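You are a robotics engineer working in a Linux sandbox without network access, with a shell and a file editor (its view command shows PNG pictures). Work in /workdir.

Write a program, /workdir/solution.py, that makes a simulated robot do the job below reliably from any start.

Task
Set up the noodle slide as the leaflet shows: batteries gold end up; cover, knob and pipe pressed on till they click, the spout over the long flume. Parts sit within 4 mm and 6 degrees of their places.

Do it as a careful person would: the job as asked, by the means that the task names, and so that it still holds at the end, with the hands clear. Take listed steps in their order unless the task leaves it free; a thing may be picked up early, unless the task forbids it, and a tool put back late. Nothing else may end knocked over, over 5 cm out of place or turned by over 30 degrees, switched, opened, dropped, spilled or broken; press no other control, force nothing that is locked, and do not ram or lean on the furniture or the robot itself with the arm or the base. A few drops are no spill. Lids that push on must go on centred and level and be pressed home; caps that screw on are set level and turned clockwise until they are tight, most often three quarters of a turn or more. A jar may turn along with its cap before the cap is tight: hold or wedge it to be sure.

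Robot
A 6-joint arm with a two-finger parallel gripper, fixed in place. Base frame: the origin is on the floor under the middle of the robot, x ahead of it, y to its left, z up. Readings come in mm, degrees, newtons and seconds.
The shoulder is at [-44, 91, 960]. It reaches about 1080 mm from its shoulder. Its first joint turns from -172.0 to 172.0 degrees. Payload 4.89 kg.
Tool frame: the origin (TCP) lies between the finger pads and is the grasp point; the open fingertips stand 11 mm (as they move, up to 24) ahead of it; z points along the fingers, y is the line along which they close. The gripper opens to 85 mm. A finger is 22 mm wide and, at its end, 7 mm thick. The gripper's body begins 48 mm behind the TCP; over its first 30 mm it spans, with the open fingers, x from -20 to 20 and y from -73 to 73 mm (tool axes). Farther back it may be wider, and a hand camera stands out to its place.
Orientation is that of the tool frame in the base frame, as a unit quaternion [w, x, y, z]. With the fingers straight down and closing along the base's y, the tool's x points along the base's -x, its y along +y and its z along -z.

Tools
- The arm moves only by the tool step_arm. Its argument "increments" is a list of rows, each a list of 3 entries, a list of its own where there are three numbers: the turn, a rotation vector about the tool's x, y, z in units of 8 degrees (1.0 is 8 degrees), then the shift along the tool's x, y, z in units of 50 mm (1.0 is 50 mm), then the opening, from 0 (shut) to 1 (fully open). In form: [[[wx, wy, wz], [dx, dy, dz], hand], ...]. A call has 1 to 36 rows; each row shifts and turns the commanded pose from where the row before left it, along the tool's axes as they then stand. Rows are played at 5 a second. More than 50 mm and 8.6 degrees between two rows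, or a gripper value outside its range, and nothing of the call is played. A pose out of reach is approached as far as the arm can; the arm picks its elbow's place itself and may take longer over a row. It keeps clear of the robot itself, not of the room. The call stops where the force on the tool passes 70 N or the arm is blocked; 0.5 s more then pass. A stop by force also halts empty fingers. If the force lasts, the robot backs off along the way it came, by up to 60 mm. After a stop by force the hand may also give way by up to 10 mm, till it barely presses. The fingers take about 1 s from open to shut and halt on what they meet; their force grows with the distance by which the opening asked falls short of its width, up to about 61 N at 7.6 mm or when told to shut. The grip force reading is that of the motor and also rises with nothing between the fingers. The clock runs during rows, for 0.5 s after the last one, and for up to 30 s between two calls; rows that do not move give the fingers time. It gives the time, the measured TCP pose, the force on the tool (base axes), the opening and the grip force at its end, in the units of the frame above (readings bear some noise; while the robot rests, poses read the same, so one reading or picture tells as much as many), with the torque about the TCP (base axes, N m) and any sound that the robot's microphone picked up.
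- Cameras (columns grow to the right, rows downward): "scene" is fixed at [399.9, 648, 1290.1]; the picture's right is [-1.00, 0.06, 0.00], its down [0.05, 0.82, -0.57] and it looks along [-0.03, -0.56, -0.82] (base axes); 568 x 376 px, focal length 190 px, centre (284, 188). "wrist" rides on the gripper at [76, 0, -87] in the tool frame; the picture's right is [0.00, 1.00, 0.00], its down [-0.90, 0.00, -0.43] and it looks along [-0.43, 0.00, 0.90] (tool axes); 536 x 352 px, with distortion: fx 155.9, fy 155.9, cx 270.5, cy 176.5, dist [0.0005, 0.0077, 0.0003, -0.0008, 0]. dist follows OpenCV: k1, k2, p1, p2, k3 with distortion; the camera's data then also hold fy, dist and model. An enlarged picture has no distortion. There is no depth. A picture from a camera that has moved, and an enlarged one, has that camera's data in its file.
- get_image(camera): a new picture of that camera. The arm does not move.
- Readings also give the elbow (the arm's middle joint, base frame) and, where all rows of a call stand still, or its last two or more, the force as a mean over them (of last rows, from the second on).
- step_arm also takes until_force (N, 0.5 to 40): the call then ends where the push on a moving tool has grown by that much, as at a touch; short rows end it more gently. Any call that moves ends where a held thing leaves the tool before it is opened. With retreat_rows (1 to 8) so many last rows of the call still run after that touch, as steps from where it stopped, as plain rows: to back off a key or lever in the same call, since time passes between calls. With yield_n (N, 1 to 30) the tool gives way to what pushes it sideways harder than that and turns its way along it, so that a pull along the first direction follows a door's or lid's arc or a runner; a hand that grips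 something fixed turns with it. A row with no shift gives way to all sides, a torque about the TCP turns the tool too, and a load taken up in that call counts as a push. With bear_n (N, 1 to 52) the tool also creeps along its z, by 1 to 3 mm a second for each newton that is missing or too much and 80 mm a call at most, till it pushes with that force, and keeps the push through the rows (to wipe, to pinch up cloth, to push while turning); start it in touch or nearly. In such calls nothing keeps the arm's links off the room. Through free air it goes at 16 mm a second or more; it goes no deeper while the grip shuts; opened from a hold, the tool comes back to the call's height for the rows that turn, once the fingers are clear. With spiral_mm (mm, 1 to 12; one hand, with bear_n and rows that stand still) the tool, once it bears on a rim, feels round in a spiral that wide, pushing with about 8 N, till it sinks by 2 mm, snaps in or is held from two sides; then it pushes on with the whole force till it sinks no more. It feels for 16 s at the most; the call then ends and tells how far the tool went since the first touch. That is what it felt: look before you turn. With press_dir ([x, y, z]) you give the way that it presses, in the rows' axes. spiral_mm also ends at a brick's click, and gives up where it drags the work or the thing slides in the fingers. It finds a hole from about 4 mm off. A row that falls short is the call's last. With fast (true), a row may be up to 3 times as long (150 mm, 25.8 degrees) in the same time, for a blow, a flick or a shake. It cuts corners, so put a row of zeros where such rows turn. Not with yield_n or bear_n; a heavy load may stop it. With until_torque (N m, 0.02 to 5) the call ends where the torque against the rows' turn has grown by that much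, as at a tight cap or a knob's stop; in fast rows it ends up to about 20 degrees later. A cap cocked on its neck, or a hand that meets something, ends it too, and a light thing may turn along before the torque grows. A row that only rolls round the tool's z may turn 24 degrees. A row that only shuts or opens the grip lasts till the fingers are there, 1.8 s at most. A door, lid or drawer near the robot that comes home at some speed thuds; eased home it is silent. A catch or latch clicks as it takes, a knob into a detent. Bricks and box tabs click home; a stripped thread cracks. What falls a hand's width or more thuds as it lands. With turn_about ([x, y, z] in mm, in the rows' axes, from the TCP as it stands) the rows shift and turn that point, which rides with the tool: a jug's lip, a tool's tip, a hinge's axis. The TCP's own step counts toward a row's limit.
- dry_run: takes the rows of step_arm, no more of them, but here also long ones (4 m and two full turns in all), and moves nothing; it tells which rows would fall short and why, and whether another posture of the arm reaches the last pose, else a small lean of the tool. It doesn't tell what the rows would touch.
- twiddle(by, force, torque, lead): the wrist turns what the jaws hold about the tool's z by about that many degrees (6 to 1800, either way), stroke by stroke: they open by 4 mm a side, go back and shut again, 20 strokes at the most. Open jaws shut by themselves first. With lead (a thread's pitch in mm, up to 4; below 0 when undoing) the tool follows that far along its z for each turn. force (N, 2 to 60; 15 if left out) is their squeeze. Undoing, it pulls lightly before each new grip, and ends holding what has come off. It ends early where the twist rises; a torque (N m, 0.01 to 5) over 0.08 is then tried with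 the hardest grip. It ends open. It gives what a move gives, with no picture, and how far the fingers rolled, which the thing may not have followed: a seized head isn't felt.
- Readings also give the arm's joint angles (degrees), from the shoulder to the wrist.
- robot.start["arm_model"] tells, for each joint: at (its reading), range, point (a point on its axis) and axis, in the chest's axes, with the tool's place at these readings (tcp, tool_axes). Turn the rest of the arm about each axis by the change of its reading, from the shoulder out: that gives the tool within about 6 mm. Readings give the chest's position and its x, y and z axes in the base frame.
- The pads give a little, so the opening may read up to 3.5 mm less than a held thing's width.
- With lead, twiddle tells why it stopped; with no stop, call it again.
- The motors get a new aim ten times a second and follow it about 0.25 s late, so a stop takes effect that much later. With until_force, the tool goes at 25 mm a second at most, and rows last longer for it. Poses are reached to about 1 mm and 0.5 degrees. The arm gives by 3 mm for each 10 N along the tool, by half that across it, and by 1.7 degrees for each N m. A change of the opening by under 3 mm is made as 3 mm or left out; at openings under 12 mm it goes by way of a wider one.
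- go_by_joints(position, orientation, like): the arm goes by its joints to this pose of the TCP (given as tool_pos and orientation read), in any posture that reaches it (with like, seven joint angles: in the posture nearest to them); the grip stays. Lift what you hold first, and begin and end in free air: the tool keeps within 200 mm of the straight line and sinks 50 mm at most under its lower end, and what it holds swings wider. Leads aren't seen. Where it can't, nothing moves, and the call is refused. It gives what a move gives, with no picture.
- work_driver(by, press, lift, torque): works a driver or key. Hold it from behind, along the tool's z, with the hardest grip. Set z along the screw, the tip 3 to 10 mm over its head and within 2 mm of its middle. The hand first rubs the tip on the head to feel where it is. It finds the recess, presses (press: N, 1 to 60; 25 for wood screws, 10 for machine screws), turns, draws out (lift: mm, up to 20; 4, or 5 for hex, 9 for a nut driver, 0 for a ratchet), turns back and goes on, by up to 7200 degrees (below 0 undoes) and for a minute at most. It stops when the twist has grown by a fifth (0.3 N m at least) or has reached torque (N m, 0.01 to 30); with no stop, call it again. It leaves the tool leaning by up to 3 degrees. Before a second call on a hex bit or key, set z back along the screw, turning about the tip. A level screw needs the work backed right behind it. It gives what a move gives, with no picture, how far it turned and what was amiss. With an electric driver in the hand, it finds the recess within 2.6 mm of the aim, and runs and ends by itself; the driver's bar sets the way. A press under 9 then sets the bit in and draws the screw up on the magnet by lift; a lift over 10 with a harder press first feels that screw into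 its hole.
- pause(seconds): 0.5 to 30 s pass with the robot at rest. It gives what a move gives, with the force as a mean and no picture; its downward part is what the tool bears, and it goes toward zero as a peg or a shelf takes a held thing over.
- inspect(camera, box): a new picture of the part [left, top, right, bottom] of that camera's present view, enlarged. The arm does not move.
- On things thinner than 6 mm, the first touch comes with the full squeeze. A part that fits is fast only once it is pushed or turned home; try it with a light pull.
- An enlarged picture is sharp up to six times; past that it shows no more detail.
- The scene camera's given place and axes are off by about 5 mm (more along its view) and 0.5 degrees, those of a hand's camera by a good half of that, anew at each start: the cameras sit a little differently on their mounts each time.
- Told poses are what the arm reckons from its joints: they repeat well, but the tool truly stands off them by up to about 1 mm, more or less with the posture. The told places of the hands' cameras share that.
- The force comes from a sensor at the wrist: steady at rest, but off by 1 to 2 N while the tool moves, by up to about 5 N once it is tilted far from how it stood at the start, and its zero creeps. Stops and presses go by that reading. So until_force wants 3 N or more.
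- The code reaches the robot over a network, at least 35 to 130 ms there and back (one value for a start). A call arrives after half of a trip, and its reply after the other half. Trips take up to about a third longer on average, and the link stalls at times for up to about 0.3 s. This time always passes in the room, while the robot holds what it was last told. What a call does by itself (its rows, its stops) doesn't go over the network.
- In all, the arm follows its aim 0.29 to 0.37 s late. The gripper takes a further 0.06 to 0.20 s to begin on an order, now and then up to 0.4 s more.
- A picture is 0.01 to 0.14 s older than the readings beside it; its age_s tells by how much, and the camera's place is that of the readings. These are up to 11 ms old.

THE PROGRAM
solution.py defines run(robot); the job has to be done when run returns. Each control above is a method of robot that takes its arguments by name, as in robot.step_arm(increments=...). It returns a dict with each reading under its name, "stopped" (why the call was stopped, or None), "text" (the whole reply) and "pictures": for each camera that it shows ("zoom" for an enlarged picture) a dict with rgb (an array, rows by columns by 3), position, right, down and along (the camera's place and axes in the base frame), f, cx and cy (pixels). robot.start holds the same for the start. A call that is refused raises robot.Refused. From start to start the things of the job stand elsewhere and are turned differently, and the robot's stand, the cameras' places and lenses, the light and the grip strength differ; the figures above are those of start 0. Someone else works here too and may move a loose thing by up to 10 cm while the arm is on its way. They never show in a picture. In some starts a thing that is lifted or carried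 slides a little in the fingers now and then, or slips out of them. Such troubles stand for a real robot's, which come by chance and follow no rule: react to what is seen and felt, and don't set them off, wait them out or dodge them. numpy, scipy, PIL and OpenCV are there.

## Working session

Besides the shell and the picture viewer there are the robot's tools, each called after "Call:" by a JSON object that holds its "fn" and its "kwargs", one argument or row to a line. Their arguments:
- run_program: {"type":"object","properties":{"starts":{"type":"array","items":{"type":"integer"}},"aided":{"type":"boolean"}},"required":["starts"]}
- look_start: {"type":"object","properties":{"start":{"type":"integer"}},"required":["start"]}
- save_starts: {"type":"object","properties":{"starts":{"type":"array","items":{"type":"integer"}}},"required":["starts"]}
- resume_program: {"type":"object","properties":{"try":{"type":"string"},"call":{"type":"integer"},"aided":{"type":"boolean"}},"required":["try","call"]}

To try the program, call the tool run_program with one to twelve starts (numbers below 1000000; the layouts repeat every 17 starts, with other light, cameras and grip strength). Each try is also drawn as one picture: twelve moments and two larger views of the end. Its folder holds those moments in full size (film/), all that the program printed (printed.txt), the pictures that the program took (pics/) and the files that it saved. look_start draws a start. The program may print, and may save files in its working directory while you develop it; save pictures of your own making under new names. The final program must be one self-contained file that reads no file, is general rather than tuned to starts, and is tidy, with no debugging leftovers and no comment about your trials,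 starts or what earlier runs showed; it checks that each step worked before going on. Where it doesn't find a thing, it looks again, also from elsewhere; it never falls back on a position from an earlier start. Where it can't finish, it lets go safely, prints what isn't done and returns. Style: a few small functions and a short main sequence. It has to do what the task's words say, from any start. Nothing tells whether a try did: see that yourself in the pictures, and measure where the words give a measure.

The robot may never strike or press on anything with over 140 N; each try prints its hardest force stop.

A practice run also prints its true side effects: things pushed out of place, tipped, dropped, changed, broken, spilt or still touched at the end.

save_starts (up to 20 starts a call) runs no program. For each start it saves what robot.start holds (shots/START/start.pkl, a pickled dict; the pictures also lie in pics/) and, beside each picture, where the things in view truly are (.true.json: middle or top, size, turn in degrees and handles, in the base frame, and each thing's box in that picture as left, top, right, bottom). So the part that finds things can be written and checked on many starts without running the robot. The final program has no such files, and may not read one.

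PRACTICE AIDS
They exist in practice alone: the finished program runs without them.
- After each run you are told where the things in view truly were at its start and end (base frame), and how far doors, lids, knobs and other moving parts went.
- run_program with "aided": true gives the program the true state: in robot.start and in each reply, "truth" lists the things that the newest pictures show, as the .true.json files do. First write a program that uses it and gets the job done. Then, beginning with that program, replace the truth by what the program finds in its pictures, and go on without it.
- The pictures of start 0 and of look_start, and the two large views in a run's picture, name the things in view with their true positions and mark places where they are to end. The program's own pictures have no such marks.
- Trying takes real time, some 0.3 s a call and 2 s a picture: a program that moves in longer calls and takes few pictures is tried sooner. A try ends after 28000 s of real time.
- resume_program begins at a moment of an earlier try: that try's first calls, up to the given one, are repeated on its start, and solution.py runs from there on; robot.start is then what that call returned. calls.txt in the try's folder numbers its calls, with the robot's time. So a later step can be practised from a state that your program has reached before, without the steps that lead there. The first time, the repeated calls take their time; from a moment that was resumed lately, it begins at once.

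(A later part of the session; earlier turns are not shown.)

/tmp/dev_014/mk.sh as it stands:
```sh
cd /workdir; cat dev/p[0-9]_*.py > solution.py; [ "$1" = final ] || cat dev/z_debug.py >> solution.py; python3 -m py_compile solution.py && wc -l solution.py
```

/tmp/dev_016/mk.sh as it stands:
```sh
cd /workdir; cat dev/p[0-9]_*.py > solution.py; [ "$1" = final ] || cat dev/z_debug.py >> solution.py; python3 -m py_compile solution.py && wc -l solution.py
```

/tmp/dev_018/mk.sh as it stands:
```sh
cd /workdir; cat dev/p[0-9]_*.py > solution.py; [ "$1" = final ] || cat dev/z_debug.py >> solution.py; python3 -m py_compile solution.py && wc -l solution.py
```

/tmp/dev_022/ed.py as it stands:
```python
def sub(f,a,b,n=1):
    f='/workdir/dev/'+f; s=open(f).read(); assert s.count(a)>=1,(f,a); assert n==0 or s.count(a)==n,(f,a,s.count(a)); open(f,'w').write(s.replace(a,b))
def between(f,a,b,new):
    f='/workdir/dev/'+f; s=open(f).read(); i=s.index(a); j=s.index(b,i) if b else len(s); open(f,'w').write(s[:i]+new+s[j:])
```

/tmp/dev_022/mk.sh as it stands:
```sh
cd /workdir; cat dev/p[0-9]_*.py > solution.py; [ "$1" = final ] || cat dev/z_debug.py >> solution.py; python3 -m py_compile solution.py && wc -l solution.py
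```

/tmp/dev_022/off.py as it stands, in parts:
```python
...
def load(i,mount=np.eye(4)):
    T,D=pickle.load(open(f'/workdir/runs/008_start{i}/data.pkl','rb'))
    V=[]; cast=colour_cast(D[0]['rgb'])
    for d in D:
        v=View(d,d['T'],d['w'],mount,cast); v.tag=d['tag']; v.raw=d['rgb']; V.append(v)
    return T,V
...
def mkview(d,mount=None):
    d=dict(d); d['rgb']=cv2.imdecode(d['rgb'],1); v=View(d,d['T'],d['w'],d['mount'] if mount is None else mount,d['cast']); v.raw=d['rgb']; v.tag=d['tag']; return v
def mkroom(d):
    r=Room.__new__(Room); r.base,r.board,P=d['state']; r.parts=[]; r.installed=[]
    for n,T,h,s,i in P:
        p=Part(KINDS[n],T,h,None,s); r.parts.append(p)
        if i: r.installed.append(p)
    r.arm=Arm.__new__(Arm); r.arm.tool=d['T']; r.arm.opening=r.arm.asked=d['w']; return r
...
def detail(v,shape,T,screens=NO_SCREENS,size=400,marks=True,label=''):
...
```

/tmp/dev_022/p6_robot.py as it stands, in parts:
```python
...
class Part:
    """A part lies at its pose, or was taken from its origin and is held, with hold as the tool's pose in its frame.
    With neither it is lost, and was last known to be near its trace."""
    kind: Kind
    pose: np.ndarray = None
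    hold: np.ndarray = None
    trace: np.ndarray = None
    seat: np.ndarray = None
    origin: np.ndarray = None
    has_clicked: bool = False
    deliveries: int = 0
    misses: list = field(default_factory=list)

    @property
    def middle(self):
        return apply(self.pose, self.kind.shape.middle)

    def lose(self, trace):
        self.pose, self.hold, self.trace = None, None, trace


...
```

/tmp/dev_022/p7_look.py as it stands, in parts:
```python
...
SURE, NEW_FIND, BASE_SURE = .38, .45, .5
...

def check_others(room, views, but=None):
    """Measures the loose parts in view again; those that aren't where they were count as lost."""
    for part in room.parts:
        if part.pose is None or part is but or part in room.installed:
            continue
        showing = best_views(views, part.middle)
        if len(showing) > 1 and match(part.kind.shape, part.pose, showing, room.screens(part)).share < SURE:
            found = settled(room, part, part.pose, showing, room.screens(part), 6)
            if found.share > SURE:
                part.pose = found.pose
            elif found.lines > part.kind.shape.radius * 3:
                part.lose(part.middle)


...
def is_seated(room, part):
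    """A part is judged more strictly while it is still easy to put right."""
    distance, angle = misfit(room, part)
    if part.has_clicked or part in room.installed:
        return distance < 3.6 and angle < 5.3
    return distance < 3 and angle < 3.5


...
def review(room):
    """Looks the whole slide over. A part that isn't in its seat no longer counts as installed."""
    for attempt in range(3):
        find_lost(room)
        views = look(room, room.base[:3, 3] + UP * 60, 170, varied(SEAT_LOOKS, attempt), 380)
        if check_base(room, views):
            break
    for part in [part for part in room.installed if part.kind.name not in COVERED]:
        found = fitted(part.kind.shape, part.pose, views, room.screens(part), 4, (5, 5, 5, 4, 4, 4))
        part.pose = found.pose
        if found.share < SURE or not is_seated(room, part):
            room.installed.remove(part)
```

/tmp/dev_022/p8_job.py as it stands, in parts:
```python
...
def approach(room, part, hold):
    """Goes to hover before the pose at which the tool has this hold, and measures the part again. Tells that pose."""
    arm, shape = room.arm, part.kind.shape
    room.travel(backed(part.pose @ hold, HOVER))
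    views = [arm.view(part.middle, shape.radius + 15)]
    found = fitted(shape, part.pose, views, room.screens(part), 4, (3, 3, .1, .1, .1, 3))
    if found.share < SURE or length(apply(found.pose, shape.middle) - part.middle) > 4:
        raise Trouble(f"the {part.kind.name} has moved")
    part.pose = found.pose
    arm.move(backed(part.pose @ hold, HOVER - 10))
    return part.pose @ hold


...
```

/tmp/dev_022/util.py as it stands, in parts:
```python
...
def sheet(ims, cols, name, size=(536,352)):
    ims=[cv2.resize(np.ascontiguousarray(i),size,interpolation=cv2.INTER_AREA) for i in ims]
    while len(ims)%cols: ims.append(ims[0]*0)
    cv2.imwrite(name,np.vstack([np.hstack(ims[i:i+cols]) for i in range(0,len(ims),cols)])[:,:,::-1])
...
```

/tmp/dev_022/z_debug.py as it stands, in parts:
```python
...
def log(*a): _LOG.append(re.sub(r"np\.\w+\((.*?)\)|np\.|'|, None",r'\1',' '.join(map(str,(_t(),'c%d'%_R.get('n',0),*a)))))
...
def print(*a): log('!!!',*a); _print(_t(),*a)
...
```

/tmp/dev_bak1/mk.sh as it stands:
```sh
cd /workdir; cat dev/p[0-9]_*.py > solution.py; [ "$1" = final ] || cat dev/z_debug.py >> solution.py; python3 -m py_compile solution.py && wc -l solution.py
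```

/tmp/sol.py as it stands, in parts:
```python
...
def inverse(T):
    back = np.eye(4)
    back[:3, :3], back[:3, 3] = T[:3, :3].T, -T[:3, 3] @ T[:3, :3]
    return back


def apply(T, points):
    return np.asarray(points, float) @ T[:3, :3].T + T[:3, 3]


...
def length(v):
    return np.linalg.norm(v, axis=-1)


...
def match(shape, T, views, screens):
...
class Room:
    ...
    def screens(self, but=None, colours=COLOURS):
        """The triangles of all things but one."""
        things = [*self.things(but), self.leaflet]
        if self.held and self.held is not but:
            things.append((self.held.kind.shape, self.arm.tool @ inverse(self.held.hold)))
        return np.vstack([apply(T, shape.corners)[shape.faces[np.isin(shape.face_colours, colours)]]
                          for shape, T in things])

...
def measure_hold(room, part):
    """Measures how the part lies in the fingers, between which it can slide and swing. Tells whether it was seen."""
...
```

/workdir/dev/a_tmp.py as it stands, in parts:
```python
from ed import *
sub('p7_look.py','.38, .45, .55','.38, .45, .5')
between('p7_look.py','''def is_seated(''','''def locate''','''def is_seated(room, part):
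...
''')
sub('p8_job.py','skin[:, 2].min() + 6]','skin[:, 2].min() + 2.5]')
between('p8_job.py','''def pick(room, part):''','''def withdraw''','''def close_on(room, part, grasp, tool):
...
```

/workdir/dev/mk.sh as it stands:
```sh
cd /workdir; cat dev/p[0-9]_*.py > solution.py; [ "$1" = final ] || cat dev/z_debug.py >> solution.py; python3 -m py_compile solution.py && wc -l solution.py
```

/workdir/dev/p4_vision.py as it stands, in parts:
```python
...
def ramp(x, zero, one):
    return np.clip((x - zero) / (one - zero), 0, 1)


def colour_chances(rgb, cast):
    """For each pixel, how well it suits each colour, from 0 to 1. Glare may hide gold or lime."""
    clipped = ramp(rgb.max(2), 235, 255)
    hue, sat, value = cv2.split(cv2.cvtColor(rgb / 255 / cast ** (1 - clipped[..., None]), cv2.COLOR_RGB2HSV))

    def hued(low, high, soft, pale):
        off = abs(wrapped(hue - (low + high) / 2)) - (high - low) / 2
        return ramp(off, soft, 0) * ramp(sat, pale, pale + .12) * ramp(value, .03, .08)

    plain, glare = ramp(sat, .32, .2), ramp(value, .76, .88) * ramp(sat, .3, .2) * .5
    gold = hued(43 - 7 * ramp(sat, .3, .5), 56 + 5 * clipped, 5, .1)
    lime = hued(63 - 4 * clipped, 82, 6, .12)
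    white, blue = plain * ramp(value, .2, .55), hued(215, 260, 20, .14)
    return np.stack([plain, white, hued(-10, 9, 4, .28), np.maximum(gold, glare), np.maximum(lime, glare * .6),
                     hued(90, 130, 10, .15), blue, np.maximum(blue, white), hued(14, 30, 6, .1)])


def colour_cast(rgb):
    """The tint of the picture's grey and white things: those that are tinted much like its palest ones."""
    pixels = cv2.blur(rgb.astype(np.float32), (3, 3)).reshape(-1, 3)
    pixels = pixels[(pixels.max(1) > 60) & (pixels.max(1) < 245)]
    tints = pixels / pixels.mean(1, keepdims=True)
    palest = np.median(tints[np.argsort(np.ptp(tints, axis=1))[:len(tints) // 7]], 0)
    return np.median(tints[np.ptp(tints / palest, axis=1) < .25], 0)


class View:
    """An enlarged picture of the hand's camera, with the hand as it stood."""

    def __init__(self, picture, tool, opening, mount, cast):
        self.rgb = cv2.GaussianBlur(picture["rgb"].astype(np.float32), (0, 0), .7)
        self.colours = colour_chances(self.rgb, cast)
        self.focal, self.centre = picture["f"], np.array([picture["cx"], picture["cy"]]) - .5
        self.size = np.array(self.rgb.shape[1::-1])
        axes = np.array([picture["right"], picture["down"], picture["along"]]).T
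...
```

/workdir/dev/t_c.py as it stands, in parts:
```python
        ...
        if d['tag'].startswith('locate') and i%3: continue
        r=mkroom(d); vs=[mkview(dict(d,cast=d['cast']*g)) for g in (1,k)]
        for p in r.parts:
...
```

```bash
cd /workdir/dev; export OMP_NUM_THREADS=1; cat > t_d.py <<'E'
exec(open('/workdir/dev/off.py').read())
import re,os
runs=sorted(r for r in os.listdir('/workdir/runs') if r[:3] in('020','021','022','031') and os.path.exists(f'/workdir/runs/{r}/views.pkl'))
low=[]
for run in runs:
    for m in re.finditer(r'measure_hold \((\w+), share ([\d.]+).*? v(\d+)\]',open(f'/workdir/runs/{run}/log.txt').read()):
        low.append((float(m[2]),run,int(m[3]),m[1]))
low.sort(); print(len(low)); ims=[]
for sh,run,i,ok in low[:12]:
    D=pickle.load(open(f'/workdir/runs/{run}/views.pkl','rb')); rgb=cv2.imdecode(D[0]['rgb'],1); k=float(min(1,np.quantile(rgb.mean(2),.9)/215))
    r=mkroom(D[i]); p=r.held; v=mkview(dict(D[i],cast=D[i]['cast']*k)); r.arm.view=lambda *a:v
    ok2=measure_hold(r,p); T=r.arm.tool@inverse(p.hold); m=match(p.kind.shape,T,[v],r.screens(p))
    print(sh,run,i,ok,p.kind.name,'now %.2f edges %.2f colour %.2f'%(m.share,m.on_edges,m.in_colour))
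    ims.append(detail(v,p.kind.shape,T,r.screens(p),label=f'{run} {sh}'))
sheet(ims,4,'/workdir/v.png',(400,400))
E
python3 t_d.py
```

```text
719
0.03 020_start9 163 False_ tall pillar now 0.03 edges 0.17 colour 0.27
0.12 020_start6 414 False_ long flume now 0.13 edges 0.13 colour 0.74
0.12 020_start6 415 False_ long flume now 0.12 edges 0.12 colour 0.73
0.38 031_start1049 88 True_ basin now 0.48 edges 0.48 colour 0.81
0.4 021_start75 153 True_ pipe now 0.34 edges 0.61 colour 0.43
0.46 020_start10 195 True_ tall pillar now 0.46 edges 0.58 colour 0.53
0.46 020_start6 31 True_ battery now 0.46 edges 0.46 colour 0.63
0.49 031_start1126 70 True_ basin now 0.49 edges 0.49 colour 0.78
0.51 020_start4 78 True_ basin now 0.50 edges 0.50 colour 0.74
0.52 020_start4 76 True_ basin now 0.51 edges 0.51 colour 0.75
0.53 021_start77 71 True_ basin now 0.54 edges 0.54 colour 0.81
0.53 022_start98 70 True_ basin now 0.69 edges 0.69 colour 0.88
```

View /workdir/v.png

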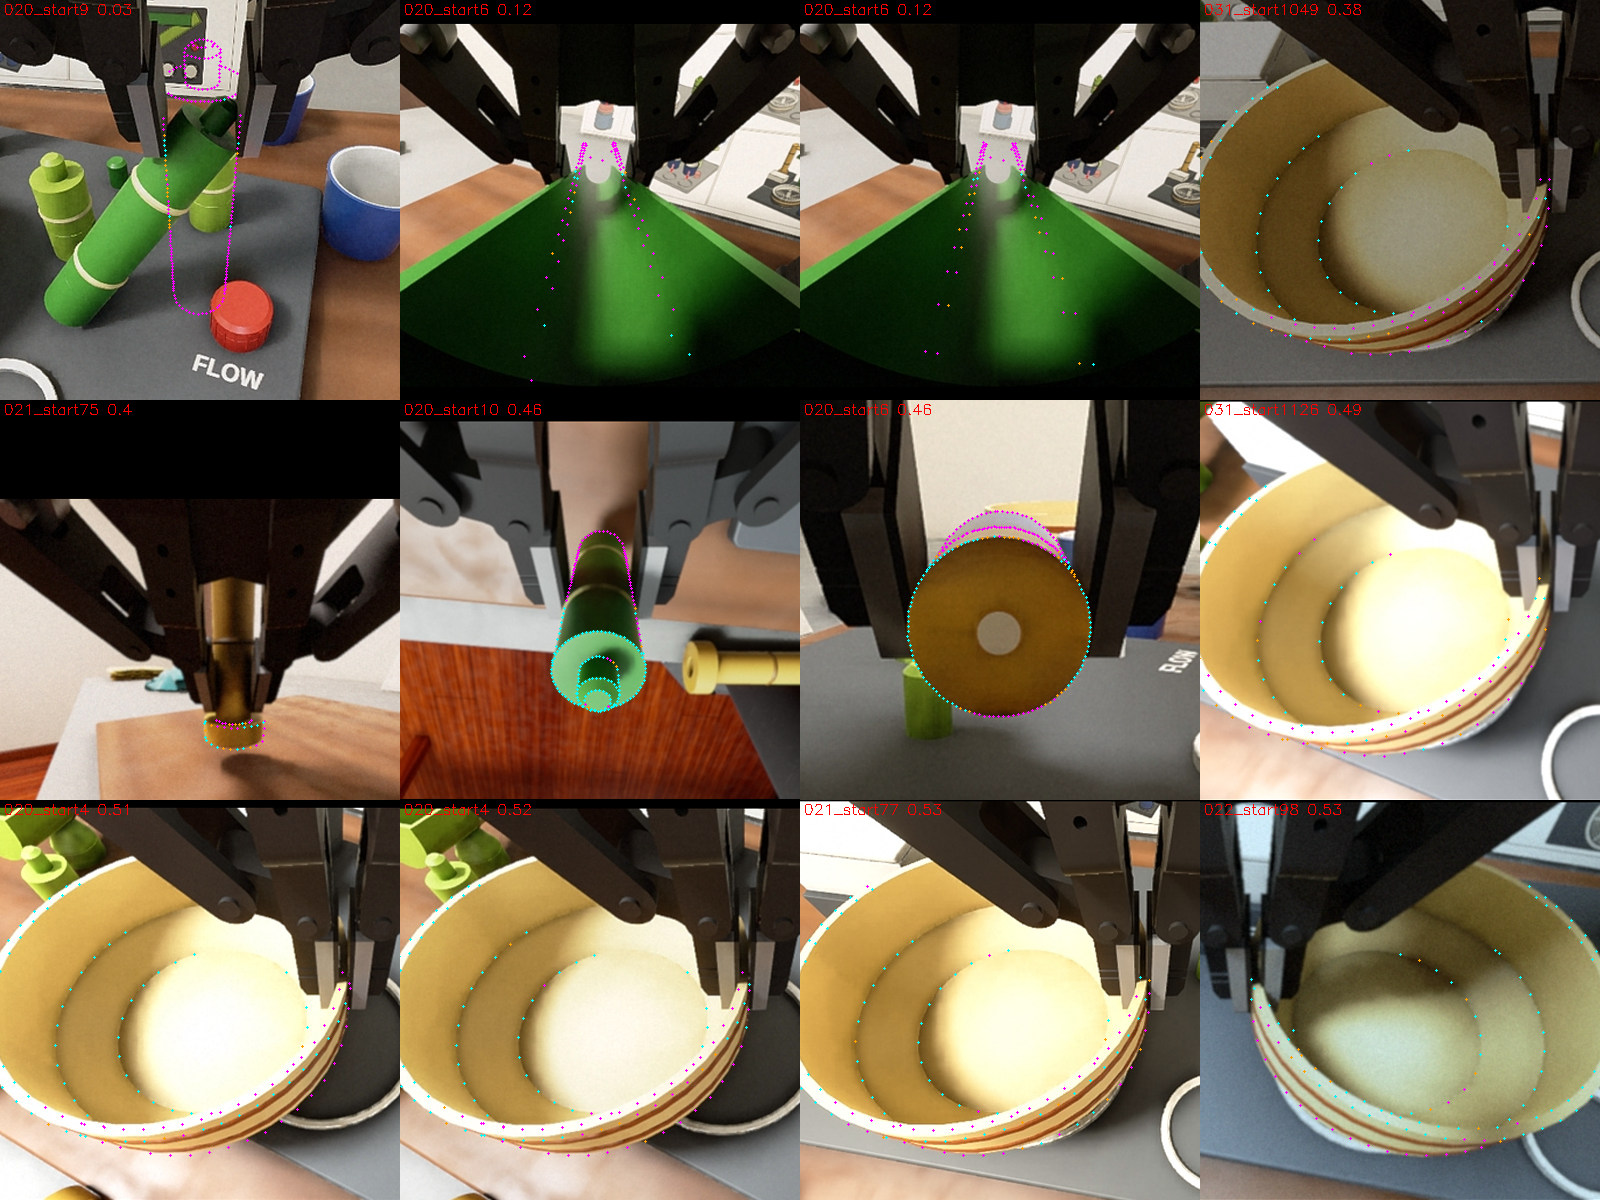

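```bash
cd /workdir/dev; export OMP_NUM_THREADS=1; python3 - <<'E'
from ed import *
between('p4_vision.py','def colour_cast(rgb):','class View:','''def colour_cast(rgb):
    """How the light tints and dims colours, as seen on the things that are tinted much like the palest ones."""
    pixels = cv2.blur(rgb.astype(np.float32), (3, 3)).reshape(-1, 3)
    brightness = min(1., float(np.quantile(pixels.mean(1), .9)) / 215)
    pixels = pixels[(pixels.max(1) > 60 * brightness) & (pixels.max(1) < 245)]
    tints = pixels / pixels.mean(1, keepdims=True)
    palest = np.median(tints[np.argsort(np.ptp(tints, axis=1))[:len(tints) // 7]], 0)
    return np.median(tints[np.ptp(tints / palest, axis=1) < .25], 0) * brightness


''')
sub('p4_vision.py','lime = hued(63 - 4 * clipped, 82, 6, .12)','lime = hued(63 - np.maximum(4 * clipped, 6 * ramp(sat, .65, .85)), 82, 6, .12)')
sub('p6_robot.py','''    misses: list = field(default_factory=list)
''','''    misses: list = field(default_factory=list)
    doubts: list = field(default_factory=list)
''')
sub('p7_look.py','''def check_others(room, views, but=None):''','''def confirms(found, part, place):
    """Whether a match shows a part to be at a place. The light may be bad there, so each doubt lowers the bar."""
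    is_sure = found.share > SURE * .7 ** sum(length(doubt - place) < 4 for doubt in part.doubts)
    if not is_sure:
        part.doubts.append(place)
    return is_sure


def check_others(room, views, but=None):''')
sub('p7_look.py','''            elif found.lines > part.kind.shape.radius * 3:''','''            elif found.lines > part.kind.shape.radius * 3 and not confirms(found, part, part.middle):''')
sub('p7_look.py','''        if found.share < SURE or not is_seated(room, part):''','''        if not (confirms(found, part, part.middle) and is_seated(room, part)):''')
sub('p8_job.py','''    if found.share < SURE or length(apply(found.pose, shape.middle) - part.middle) > 4:''','''    if not confirms(found, part, part.middle) or length(apply(found.pose, shape.middle) - part.middle) > 4:''')
sub('p8_job.py','''    if found.share > SURE:
        part.hold = inverse(found.pose) @ arm.tool
    return found.share > SURE
''','''    is_seen = confirms(found, part, apply(expected, shape.middle))
    if is_seen:
        part.hold = inverse(found.pose) @ arm.tool
    return is_seen
''')
E
python3 - <<'E'
import re,os
by={}
for run in sorted(os.listdir('/workdir/runs')):
    if run[:3] in('021','022','031') and os.path.exists(f'/workdir/runs/{run}/log.txt'):
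        for m in re.finditer(r'best_match \(([a-z ]+)(?:, \(([\d.]+))?.*? v(\d+)\]',open(f'/workdir/runs/{run}/log.txt').read()):
            by.setdefault(m[1],[]).append((float(m[2] or 0),run[4:],int(m[3])))
for k,v in by.items(): print(k,len(v),sorted(v)[:7])
E
sed -i "s/vs=\[mkview(dict(d,cast=d\['cast'\]\*g)) for g in (1,k)\]/vs=[mkview(dict(d,cast=c)) for c in (d['cast'],CC)]/; s/    res=\[\]/    res=[]; CC=colour_cast(rgb)/" t_c.py
python3 t_c.py 031_start1049 031_start1073 > /tmp/c1.txt & python3 t_c.py 031_start93 031_start1132 > /tmp/c2.txt; wait; cat /tmp/c1.txt /tmp/c2.txt
```

```text
basin 79 [(0.69, 'start1126', 18), (0.71, 'start1126', 69), (0.74, 'start98', 18), (0.78, 'start70', 18), (0.79, 'start154', 18), (0.79, 'start75', 80), (0.79, 'start78', 18)]
strainer 74 [(0.68, 'start1126', 18), (0.69, 'start1126', 79), (0.72, 'start1126', 83), (0.77, 'start1126', 86), (0.85, 'start79', 18), (0.86, 'start79', 72), (0.88, 'start1073', 18)]
long flume 72 [(0.58, 'start71', 18), (0.62, 'start88', 18), (0.64, 'start71', 126), (0.64, 'start88', 139), (0.65, 'start75', 18), (0.66, 'start79', 18), (0.66, 'start79', 126)]
short flume 69 [(0.7, 'start98', 18), (0.73, 'start1077', 18), (0.76, 'start74', 18), (0.77, 'start83', 18), (0.78, 'start68', 18), (0.79, 'start1111', 18), (0.79, 'start75', 18)]
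pipe 100 [(0.76, 'start79', 177), (0.79, 'start96', 18), (0.8, 'start1126', 18), (0.8, 'start1132', 18), (0.82, 'start79', 18), (0.84, 'start1066', 18), (0.84, 'start1073', 167)]
tall pillar 138 [(0.64, 'start68', 18), (0.67, 'start68', 106), (0.68, 'start1066', 18), (0.68, 'start79', 99), (0.68, 'start83', 18), (0.69, 'start1002', 18), (0.69, 'start75', 18)]
short pillar 160 [(0.0, 'start75', 34), (0.65, 'start1126', 18), (0.71, 'start1077', 18), (0.71, 'start1111', 18), (0.74, 'start1049', 18), (0.74, 'start1066', 18), (0.75, 'start1132', 18)]
battery 164 [(0.55, 'start79', 21), (0.59, 'start79', 18), (0.62, 'start1132', 18), (0.63, 'start1126', 18), (0.63, 'start79', 18), (0.65, 'start83', 18), (0.66, 'start1001', 18)]
cup 155 [(0.49, 'start1049', 18), (0.5, 'start1049', 78), (0.51, 'start1049', 72), (0.51, 'start1049', 84), (0.6, 'start1049', 18), (0.62, 'start71', 18), (0.62, 'start71', 18)]
knob 75 [(0.7, 'start1073', 24), (0.71, 'start99', 18), (0.72, 'start1126', 18), (0.74, 'start75', 18), (0.76, 'start1073', 68), (0.79, 'start1002', 18), (0.79, 'start1066', 18)]
cover 72 [(0.74, 'start78', 18), (0.74, 'start79', 18), (0.79, 'start79', 39), (0.83, 'start1126', 18), (0.87, 'start1066', 18), (0.87, 'start70', 18), (0.87, 'start74', 50)]
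031_start1049 k 0.68 193 mean [0.76  0.793 0.105 0.121] q10 [0.42 0.59] q95 far [0.41 0.45]
    [(173, 'short pillar', (0.2), (0.33)), (133, 'short pillar', (0.26), (0.4)), (145, 'short pillar', (0.27), (0.37)), (141, 'short pillar', (0.27), (0.41)), (153, 'short pillar', (0.27), (0.44)), (157, 'short pillar', (0.28), (0.42)), (177, 'short pillar', (0.3), (0.48)), (90, 'strainer', (0.31), (0.65)), (181, 'short pillar', (0.33), (0.46)), (117, 'short pillar', (0.34), (0.43))]
031_start1073 k 1.00 150 mean [0.691 0.691 0.094 0.094] q10 [0.45 0.45] q95 far [0.34 0.34]
    [(37, 'battery', (0.0), (0.0)), (39, 'battery', (0.0), (0.0)), (30, 'tall pillar', (0.19), (0.19)), (78, 'knob', (0.29), (0.29)), (48, 'battery', (0.31), (0.31)), (33, 'battery', (0.32), (0.32)), (18, 'knob', (0.33), (0.33)), (24, 'knob', (0.37), (0.36)), (42, 'knob', (0.39), (0.39)), (57, 'tall pillar', (0.4), (0.4))]
031_start93 k 0.93 104 mean [0.794 0.798 0.074 0.078] q10 [0.61 0.61] q95 far [0.32 0.34]
    [(162, 'cup', (0.42), (0.49)), (60, 'cup', (0.44), (0.54)), (51, 'cover', (0.51), (0.52)), (114, 'tall pillar', (0.53), (0.53)), (63, 'cup', (0.54), (0.6)), (171, 'cup', (0.56), (0.6)), (138, 'long flume', (0.56), (0.56)), (18, 'cover', (0.6), (0.6)), (45, 'tall pillar', (0.6), (0.6)), (36, 'tall pillar', (0.6), (0.6))]
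031_start1132 k 0.84 119 mean [0.774 0.783 0.093 0.103] q10 [0.52 0.57] q95 far [0.39 0.43]
    [(60, 'cup', (0.24), (0.43)), (78, 'short pillar', (0.26), (0.26)), (84, 'short pillar', (0.3), (0.3)), (78, 'short pillar', (0.3), (0.3)), (139, 'long flume', (0.41), (0.41)), (78, 'pipe', (0.42), (0.43)), (51, 'tall pillar', (0.45), (0.45)), (126, 'long flume', (0.46), (0.46)), (45, 'tall pillar', (0.46), (0.46)), (177, 'cup', (0.48), (0.59))]
```

Call:
{"fn": "save_starts", "kwargs": {
  "starts": [2000,2001,2002,2003,2004,2005,2006,2007,2008,2009,2010,2011,2012,2013,2014,2015,2016,2017,2018,2019]
}}

```text
shots/2000: start.pkl, pics/000_scene.true.json, pics/000_wrist.true.json
shots/2001: start.pkl, pics/000_scene.true.json, pics/000_wrist.true.json
shots/2002: start.pkl, pics/000_scene.true.json, pics/000_wrist.true.json
shots/2003: start.pkl, pics/000_scene.true.json, pics/000_wrist.true.json
shots/2004: start.pkl, pics/000_scene.true.json, pics/000_wrist.true.json
shots/2005: start.pkl, pics/000_scene.true.json, pics/000_wrist.true.json
shots/2006: start.pkl, pics/000_scene.true.json, pics/000_wrist.true.json
shots/2007: start.pkl, pics/000_scene.true.json, pics/000_wrist.true.json
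shots/2008: start.pkl, pics/000_scene.true.json, pics/000_wrist.true.json
shots/2009: start.pkl, pics/000_scene.true.json, pics/000_wrist.true.json
shots/2010: start.pkl, pics/000_scene.true.json, pics/000_wrist.true.json
shots/2011: start.pkl, pics/000_scene.true.json, pics/000_wrist.true.json
shots/2012: start.pkl, pics/000_scene.true.json, pics/000_wrist.true.json
shots/2013: start.pkl, pics/000_scene.true.json, pics/000_wrist.true.json
shots/2014: start.pkl, pics/000_scene.true.json, pics/000_wrist.true.json
shots/2015: start.pkl, pics/000_scene.true.json, pics/000_wrist.true.json
shots/2016: start.pkl, pics/000_scene.true.json, pics/000_wrist.true.json
shots/2017: start.pkl, pics/000_scene.true.json, pics/000_wrist.true.json
shots/2018: start.pkl, pics/000_scene.true.json, pics/000_wrist.true.json
shots/2019: start.pkl, pics/000_scene.true.json, pics/000_wrist.true.json
```

Call:
{"fn": "save_starts", "kwargs": {
  "starts": [2020,2021,2022,2023,2024,2025,2026,2027,2028,2029,2030,2031,2032,2033,2034,2035,2036,2037,2038,2039]
}}

```text
shots/2020: start.pkl, pics/000_scene.true.json, pics/000_wrist.true.json
shots/2021: start.pkl, pics/000_scene.true.json, pics/000_wrist.true.json
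shots/2022: start.pkl, pics/000_scene.true.json, pics/000_wrist.true.json
shots/2023: start.pkl, pics/000_scene.true.json, pics/000_wrist.true.json
shots/2024: start.pkl, pics/000_scene.true.json, pics/000_wrist.true.json
shots/2025: start.pkl, pics/000_scene.true.json, pics/000_wrist.true.json
shots/2026: start.pkl, pics/000_scene.true.json, pics/000_wrist.true.json
shots/2027: start.pkl, pics/000_scene.true.json, pics/000_wrist.true.json
shots/2028: start.pkl, pics/000_scene.true.json, pics/000_wrist.true.json
shots/2029: start.pkl, pics/000_scene.true.json, pics/000_wrist.true.json
shots/2030: start.pkl, pics/000_scene.true.json, pics/000_wrist.true.json
shots/2031: start.pkl, pics/000_scene.true.json, pics/000_wrist.true.json
shots/2032: start.pkl, pics/000_scene.true.json, pics/000_wrist.true.json
shots/2033: start.pkl, pics/000_scene.true.json, pics/000_wrist.true.json
shots/2034: start.pkl, pics/000_scene.true.json, pics/000_wrist.true.json
shots/2035: start.pkl, pics/000_scene.true.json, pics/000_wrist.true.json
shots/2036: start.pkl, pics/000_scene.true.json, pics/000_wrist.true.json
shots/2037: start.pkl, pics/000_scene.true.json, pics/000_wrist.true.json
shots/2038: start.pkl, pics/000_scene.true.json, pics/000_wrist.true.json
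shots/2039: start.pkl, pics/000_scene.true.json, pics/000_wrist.true.json
```

Call:
{"fn": "save_starts", "kwargs": {
  "starts": [2040,2041,2042,2043,2044,2045,2046,2047,2048,2049,2050,2051,2052,2053,2054,2055,2056,2057,2058,2059]
}}

```text
shots/2040: start.pkl, pics/000_scene.true.json, pics/000_wrist.true.json
shots/2041: start.pkl, pics/000_scene.true.json, pics/000_wrist.true.json
shots/2042: start.pkl, pics/000_scene.true.json, pics/000_wrist.true.json
shots/2043: start.pkl, pics/000_scene.true.json, pics/000_wrist.true.json
shots/2044: start.pkl, pics/000_scene.true.json, pics/000_wrist.true.json
shots/2045: start.pkl, pics/000_scene.true.json, pics/000_wrist.true.json
shots/2046: start.pkl, pics/000_scene.true.json, pics/000_wrist.true.json
shots/2047: start.pkl, pics/000_scene.true.json, pics/000_wrist.true.json
shots/2048: start.pkl, pics/000_scene.true.json, pics/000_wrist.true.json
shots/2049: start.pkl, pics/000_scene.true.json, pics/000_wrist.true.json
shots/2050: start.pkl, pics/000_scene.true.json, pics/000_wrist.true.json
shots/2051: start.pkl, pics/000_scene.true.json, pics/000_wrist.true.json
shots/2052: start.pkl, pics/000_scene.true.json, pics/000_wrist.true.json
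shots/2053: start.pkl, pics/000_scene.true.json, pics/000_wrist.true.json
shots/2054: start.pkl, pics/000_scene.true.json, pics/000_wrist.true.json
shots/2055: start.pkl, pics/000_scene.true.json, pics/000_wrist.true.json
shots/2056: start.pkl, pics/000_scene.true.json, pics/000_wrist.true.json
shots/2057: start.pkl, pics/000_scene.true.json, pics/000_wrist.true.json
shots/2058: start.pkl, pics/000_scene.true.json, pics/000_wrist.true.json
shots/2059: start.pkl, pics/000_scene.true.json, pics/000_wrist.true.json
```

Call:
{"fn": "save_starts", "kwargs": {
  "starts": [2060,2061,2062,2063,2064,2065,2066,2067,2068,2069,2070,2071,2072,2073,2074,2075,2076,2077,2078,2079]
}}

```text
shots/2060: start.pkl, pics/000_scene.true.json, pics/000_wrist.true.json
shots/2061: start.pkl, pics/000_scene.true.json, pics/000_wrist.true.json
shots/2062: start.pkl, pics/000_scene.true.json, pics/000_wrist.true.json
shots/2063: start.pkl, pics/000_scene.true.json, pics/000_wrist.true.json
shots/2064: start.pkl, pics/000_scene.true.json, pics/000_wrist.true.json
shots/2065: start.pkl, pics/000_scene.true.json, pics/000_wrist.true.json
shots/2066: start.pkl, pics/000_scene.true.json, pics/000_wrist.true.json
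shots/2067: start.pkl, pics/000_scene.true.json, pics/000_wrist.true.json
shots/2068: start.pkl, pics/000_scene.true.json, pics/000_wrist.true.json
shots/2069: start.pkl, pics/000_scene.true.json, pics/000_wrist.true.json
shots/2070: start.pkl, pics/000_scene.true.json, pics/000_wrist.true.json
shots/2071: start.pkl, pics/000_scene.true.json, pics/000_wrist.true.json
shots/2072: start.pkl, pics/000_scene.true.json, pics/000_wrist.true.json
shots/2073: start.pkl, pics/000_scene.true.json, pics/000_wrist.true.json
shots/2074: start.pkl, pics/000_scene.true.json, pics/000_wrist.true.json
shots/2075: start.pkl, pics/000_scene.true.json, pics/000_wrist.true.json
shots/2076: start.pkl, pics/000_scene.true.json, pics/000_wrist.true.json
shots/2077: start.pkl, pics/000_scene.true.json, pics/000_wrist.true.json
shots/2078: start.pkl, pics/000_scene.true.json, pics/000_wrist.true.json
shots/2079: start.pkl, pics/000_scene.true.json, pics/000_wrist.true.json
```

Call:
{"fn": "save_starts", "kwargs": {
  "starts": [2080,2081,2082,2083,2084,2085,2086,2087,2088,2089,2090,2091,2092,2093,2094,2095,2096,2097,2098,2099]
}}

```text
shots/2080: start.pkl, pics/000_scene.true.json, pics/000_wrist.true.json
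shots/2081: start.pkl, pics/000_scene.true.json, pics/000_wrist.true.json
shots/2082: start.pkl, pics/000_scene.true.json, pics/000_wrist.true.json
shots/2083: start.pkl, pics/000_scene.true.json, pics/000_wrist.true.json
shots/2084: start.pkl, pics/000_scene.true.json, pics/000_wrist.true.json
shots/2085: start.pkl, pics/000_scene.true.json, pics/000_wrist.true.json
shots/2086: start.pkl, pics/000_scene.true.json, pics/000_wrist.true.json
shots/2087: start.pkl, pics/000_scene.true.json, pics/000_wrist.true.json
shots/2088: start.pkl, pics/000_scene.true.json, pics/000_wrist.true.json
shots/2089: start.pkl, pics/000_scene.true.json, pics/000_wrist.true.json
shots/2090: start.pkl, pics/000_scene.true.json, pics/000_wrist.true.json
shots/2091: start.pkl, pics/000_scene.true.json, pics/000_wrist.true.json
shots/2092: start.pkl, pics/000_scene.true.json, pics/000_wrist.true.json
shots/2093: start.pkl, pics/000_scene.true.json, pics/000_wrist.true.json
shots/2094: start.pkl, pics/000_scene.true.json, pics/000_wrist.true.json
shots/2095: start.pkl, pics/000_scene.true.json, pics/000_wrist.true.json
shots/2096: start.pkl, pics/000_scene.true.json, pics/000_wrist.true.json
shots/2097: start.pkl, pics/000_scene.true.json, pics/000_wrist.true.json
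shots/2098: start.pkl, pics/000_scene.true.json, pics/000_wrist.true.json
shots/2099: start.pkl, pics/000_scene.true.json, pics/000_wrist.true.json
```

Call:
{"fn": "save_starts", "kwargs": {
  "starts": [2100,2101,2102,2103,2104,2105,2106,2107,2108,2109,2110,2111,2112,2113,2114,2115,2116,2117,2118,2119]
}}

```text
shots/2100: start.pkl, pics/000_scene.true.json, pics/000_wrist.true.json
shots/2101: start.pkl, pics/000_scene.true.json, pics/000_wrist.true.json
shots/2102: start.pkl, pics/000_scene.true.json, pics/000_wrist.true.json
shots/2103: start.pkl, pics/000_scene.true.json, pics/000_wrist.true.json
shots/2104: start.pkl, pics/000_scene.true.json, pics/000_wrist.true.json
shots/2105: start.pkl, pics/000_scene.true.json, pics/000_wrist.true.json
shots/2106: start.pkl, pics/000_scene.true.json, pics/000_wrist.true.json
shots/2107: start.pkl, pics/000_scene.true.json, pics/000_wrist.true.json
shots/2108: start.pkl, pics/000_scene.true.json, pics/000_wrist.true.json
shots/2109: start.pkl, pics/000_scene.true.json, pics/000_wrist.true.json
shots/2110: start.pkl, pics/000_scene.true.json, pics/000_wrist.true.json
shots/2111: start.pkl, pics/000_scene.true.json, pics/000_wrist.true.json
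shots/2112: start.pkl, pics/000_scene.true.json, pics/000_wrist.true.json
shots/2113: start.pkl, pics/000_scene.true.json, pics/000_wrist.true.json
shots/2114: start.pkl, pics/000_scene.true.json, pics/000_wrist.true.json
shots/2115: start.pkl, pics/000_scene.true.json, pics/000_wrist.true.json
shots/2116: start.pkl, pics/000_scene.true.json, pics/000_wrist.true.json
shots/2117: start.pkl, pics/000_scene.true.json, pics/000_wrist.true.json
shots/2118: start.pkl, pics/000_scene.true.json, pics/000_wrist.true.json
shots/2119: start.pkl, pics/000_scene.true.json, pics/000_wrist.true.json
```

Call:
{"fn": "save_starts", "kwargs": {
  "starts": [2120,2121,2122,2123,2124,2125,2126,2127,2128,2129,2130,2131,2132,2133,2134,2135,2136,2137,2138,2139]
}}

```text
shots/2120: start.pkl, pics/000_scene.true.json, pics/000_wrist.true.json
shots/2121: start.pkl, pics/000_scene.true.json, pics/000_wrist.true.json
shots/2122: start.pkl, pics/000_scene.true.json, pics/000_wrist.true.json
shots/2123: start.pkl, pics/000_scene.true.json, pics/000_wrist.true.json
shots/2124: start.pkl, pics/000_scene.true.json, pics/000_wrist.true.json
shots/2125: start.pkl, pics/000_scene.true.json, pics/000_wrist.true.json
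shots/2126: start.pkl, pics/000_scene.true.json, pics/000_wrist.true.json
shots/2127: start.pkl, pics/000_scene.true.json, pics/000_wrist.true.json
shots/2128: start.pkl, pics/000_scene.true.json, pics/000_wrist.true.json
shots/2129: start.pkl, pics/000_scene.true.json, pics/000_wrist.true.json
shots/2130: start.pkl, pics/000_scene.true.json, pics/000_wrist.true.json
shots/2131: start.pkl, pics/000_scene.true.json, pics/000_wrist.true.json
shots/2132: start.pkl, pics/000_scene.true.json, pics/000_wrist.true.json
shots/2133: start.pkl, pics/000_scene.true.json, pics/000_wrist.true.json
shots/2134: start.pkl, pics/000_scene.true.json, pics/000_wrist.true.json
shots/2135: start.pkl, pics/000_scene.true.json, pics/000_wrist.true.json
shots/2136: start.pkl, pics/000_scene.true.json, pics/000_wrist.true.json
shots/2137: start.pkl, pics/000_scene.true.json, pics/000_wrist.true.json
shots/2138: start.pkl, pics/000_scene.true.json, pics/000_wrist.true.json
shots/2139: start.pkl, pics/000_scene.true.json, pics/000_wrist.true.json
```

Call:
{"fn": "save_starts", "kwargs": {
  "starts": [2140,2141,2142,2143,2144,2145,2146,2147,2148,2149,2150,2151,2152,2153,2154,2155,2156,2157,2158,2159]
}}

```text
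shots/2140: start.pkl, pics/000_scene.true.json, pics/000_wrist.true.json
shots/2141: start.pkl, pics/000_scene.true.json, pics/000_wrist.true.json
shots/2142: start.pkl, pics/000_scene.true.json, pics/000_wrist.true.json
shots/2143: start.pkl, pics/000_scene.true.json, pics/000_wrist.true.json
shots/2144: start.pkl, pics/000_scene.true.json, pics/000_wrist.true.json
shots/2145: start.pkl, pics/000_scene.true.json, pics/000_wrist.true.json
shots/2146: start.pkl, pics/000_scene.true.json, pics/000_wrist.true.json
shots/2147: start.pkl, pics/000_scene.true.json, pics/000_wrist.true.json
shots/2148: start.pkl, pics/000_scene.true.json, pics/000_wrist.true.json
shots/2149: start.pkl, pics/000_scene.true.json, pics/000_wrist.true.json
shots/2150: start.pkl, pics/000_scene.true.json, pics/000_wrist.true.json
shots/2151: start.pkl, pics/000_scene.true.json, pics/000_wrist.true.json
shots/2152: start.pkl, pics/000_scene.true.json, pics/000_wrist.true.json
shots/2153: start.pkl, pics/000_scene.true.json, pics/000_wrist.true.json
shots/2154: start.pkl, pics/000_scene.true.json, pics/000_wrist.true.json
shots/2155: start.pkl, pics/000_scene.true.json, pics/000_wrist.true.json
shots/2156: start.pkl, pics/000_scene.true.json, pics/000_wrist.true.json
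shots/2157: start.pkl, pics/000_scene.true.json, pics/000_wrist.true.json
shots/2158: start.pkl, pics/000_scene.true.json, pics/000_wrist.true.json
shots/2159: start.pkl, pics/000_scene.true.json, pics/000_wrist.true.json
```

```bash
cd /workdir/dev; export OMP_NUM_THREADS=1; grep -c confirms p7_look.py p8_job.py; cat > t_e.py <<'E'
exec(open('/workdir/dev/off.py').read())
import os
rel=[]
for d in sorted(glob.glob('/workdir/shots/*/start.pkl')):
    s=int(d.split('/')[3])
    if s<1000: continue
    w=pickle.load(open(d,'rb'))['pictures']['wrist']['rgb']; c=colour_cast(w); g=w.astype(np.float32).mean(2)
    noise=np.median(np.abs(g-cv2.GaussianBlur(g,(0,0),1))[(g>60)&(g<200)])
    sharp=np.quantile(np.abs(cv2.Sobel(g,cv2.CV_32F,1,0)),.998)/np.quantile(g,.9)
    rel.append((s,c[0]/c[2],c[1]/c.mean(),np.quantile(g,.9),(w.max(2)>250).mean(),noise,sharp))
for k,name in enumerate(('red/blue','green','bright','clipped','noise','sharp'),1):
    s=sorted(rel,key=lambda e:e[k]); print(name,[(e[0],round(float(e[k]),2)) for e in s[:6]],'...',[(e[0],round(float(e[k]),2)) for e in s[-6:]])
E
python3 t_e.py
```

```text
p7_look.py:3
p8_job.py:2
red/blue [(2118, 0.91), (1023, 0.93), (1066, 0.95), (2035, 0.96), (2126, 0.96), (2048, 0.97)] ... [(2065, 1.26), (2078, 1.27), (1067, 1.28), (2093, 1.29), (2117, 1.3), (1002, 1.37)]
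green [(1147, 0.98), (2066, 0.98), (1156, 0.98), (2121, 0.99), (2068, 0.99), (2102, 0.99)] ... [(1086, 1.03), (1106, 1.03), (2079, 1.03), (2021, 1.03), (1074, 1.03), (1110, 1.03)]
bright [(1049, 139.33), (1071, 161.67), (1148, 168.0), (1110, 168.33), (1085, 171.0), (2111, 172.0)] ... [(2066, 250.33), (1151, 250.67), (2113, 251.67), (2103, 252.33), (1125, 253.33), (1126, 254.67)]
clipped [(1007, 0.0), (1014, 0.0), (1016, 0.0), (1019, 0.0), (1021, 0.0), (1035, 0.0)] ... [(1114, 0.17), (1125, 0.18), (1126, 0.19), (2113, 0.22), (2103, 0.27), (1073, 0.3)]
noise [(2053, 0.51), (1027, 0.53), (2157, 0.56), (2050, 0.57), (1155, 0.57), (2004, 0.57)] ... [(1037, 2.21), (2020, 2.21), (2049, 2.25), (1131, 2.27), (2054, 2.34), (2024, 2.42)]
sharp [(2066, 1.74), (2159, 1.8), (2074, 1.8), (2061, 1.83), (1044, 1.83), (2140, 1.85)] ... [(1001, 3.22), (1047, 3.24), (1083, 3.24), (1012, 3.26), (2099, 3.34), (1110, 3.66)]
```

```bash
cd /workdir; sh dev/mk.sh
```

```text
1844 solution.py
```

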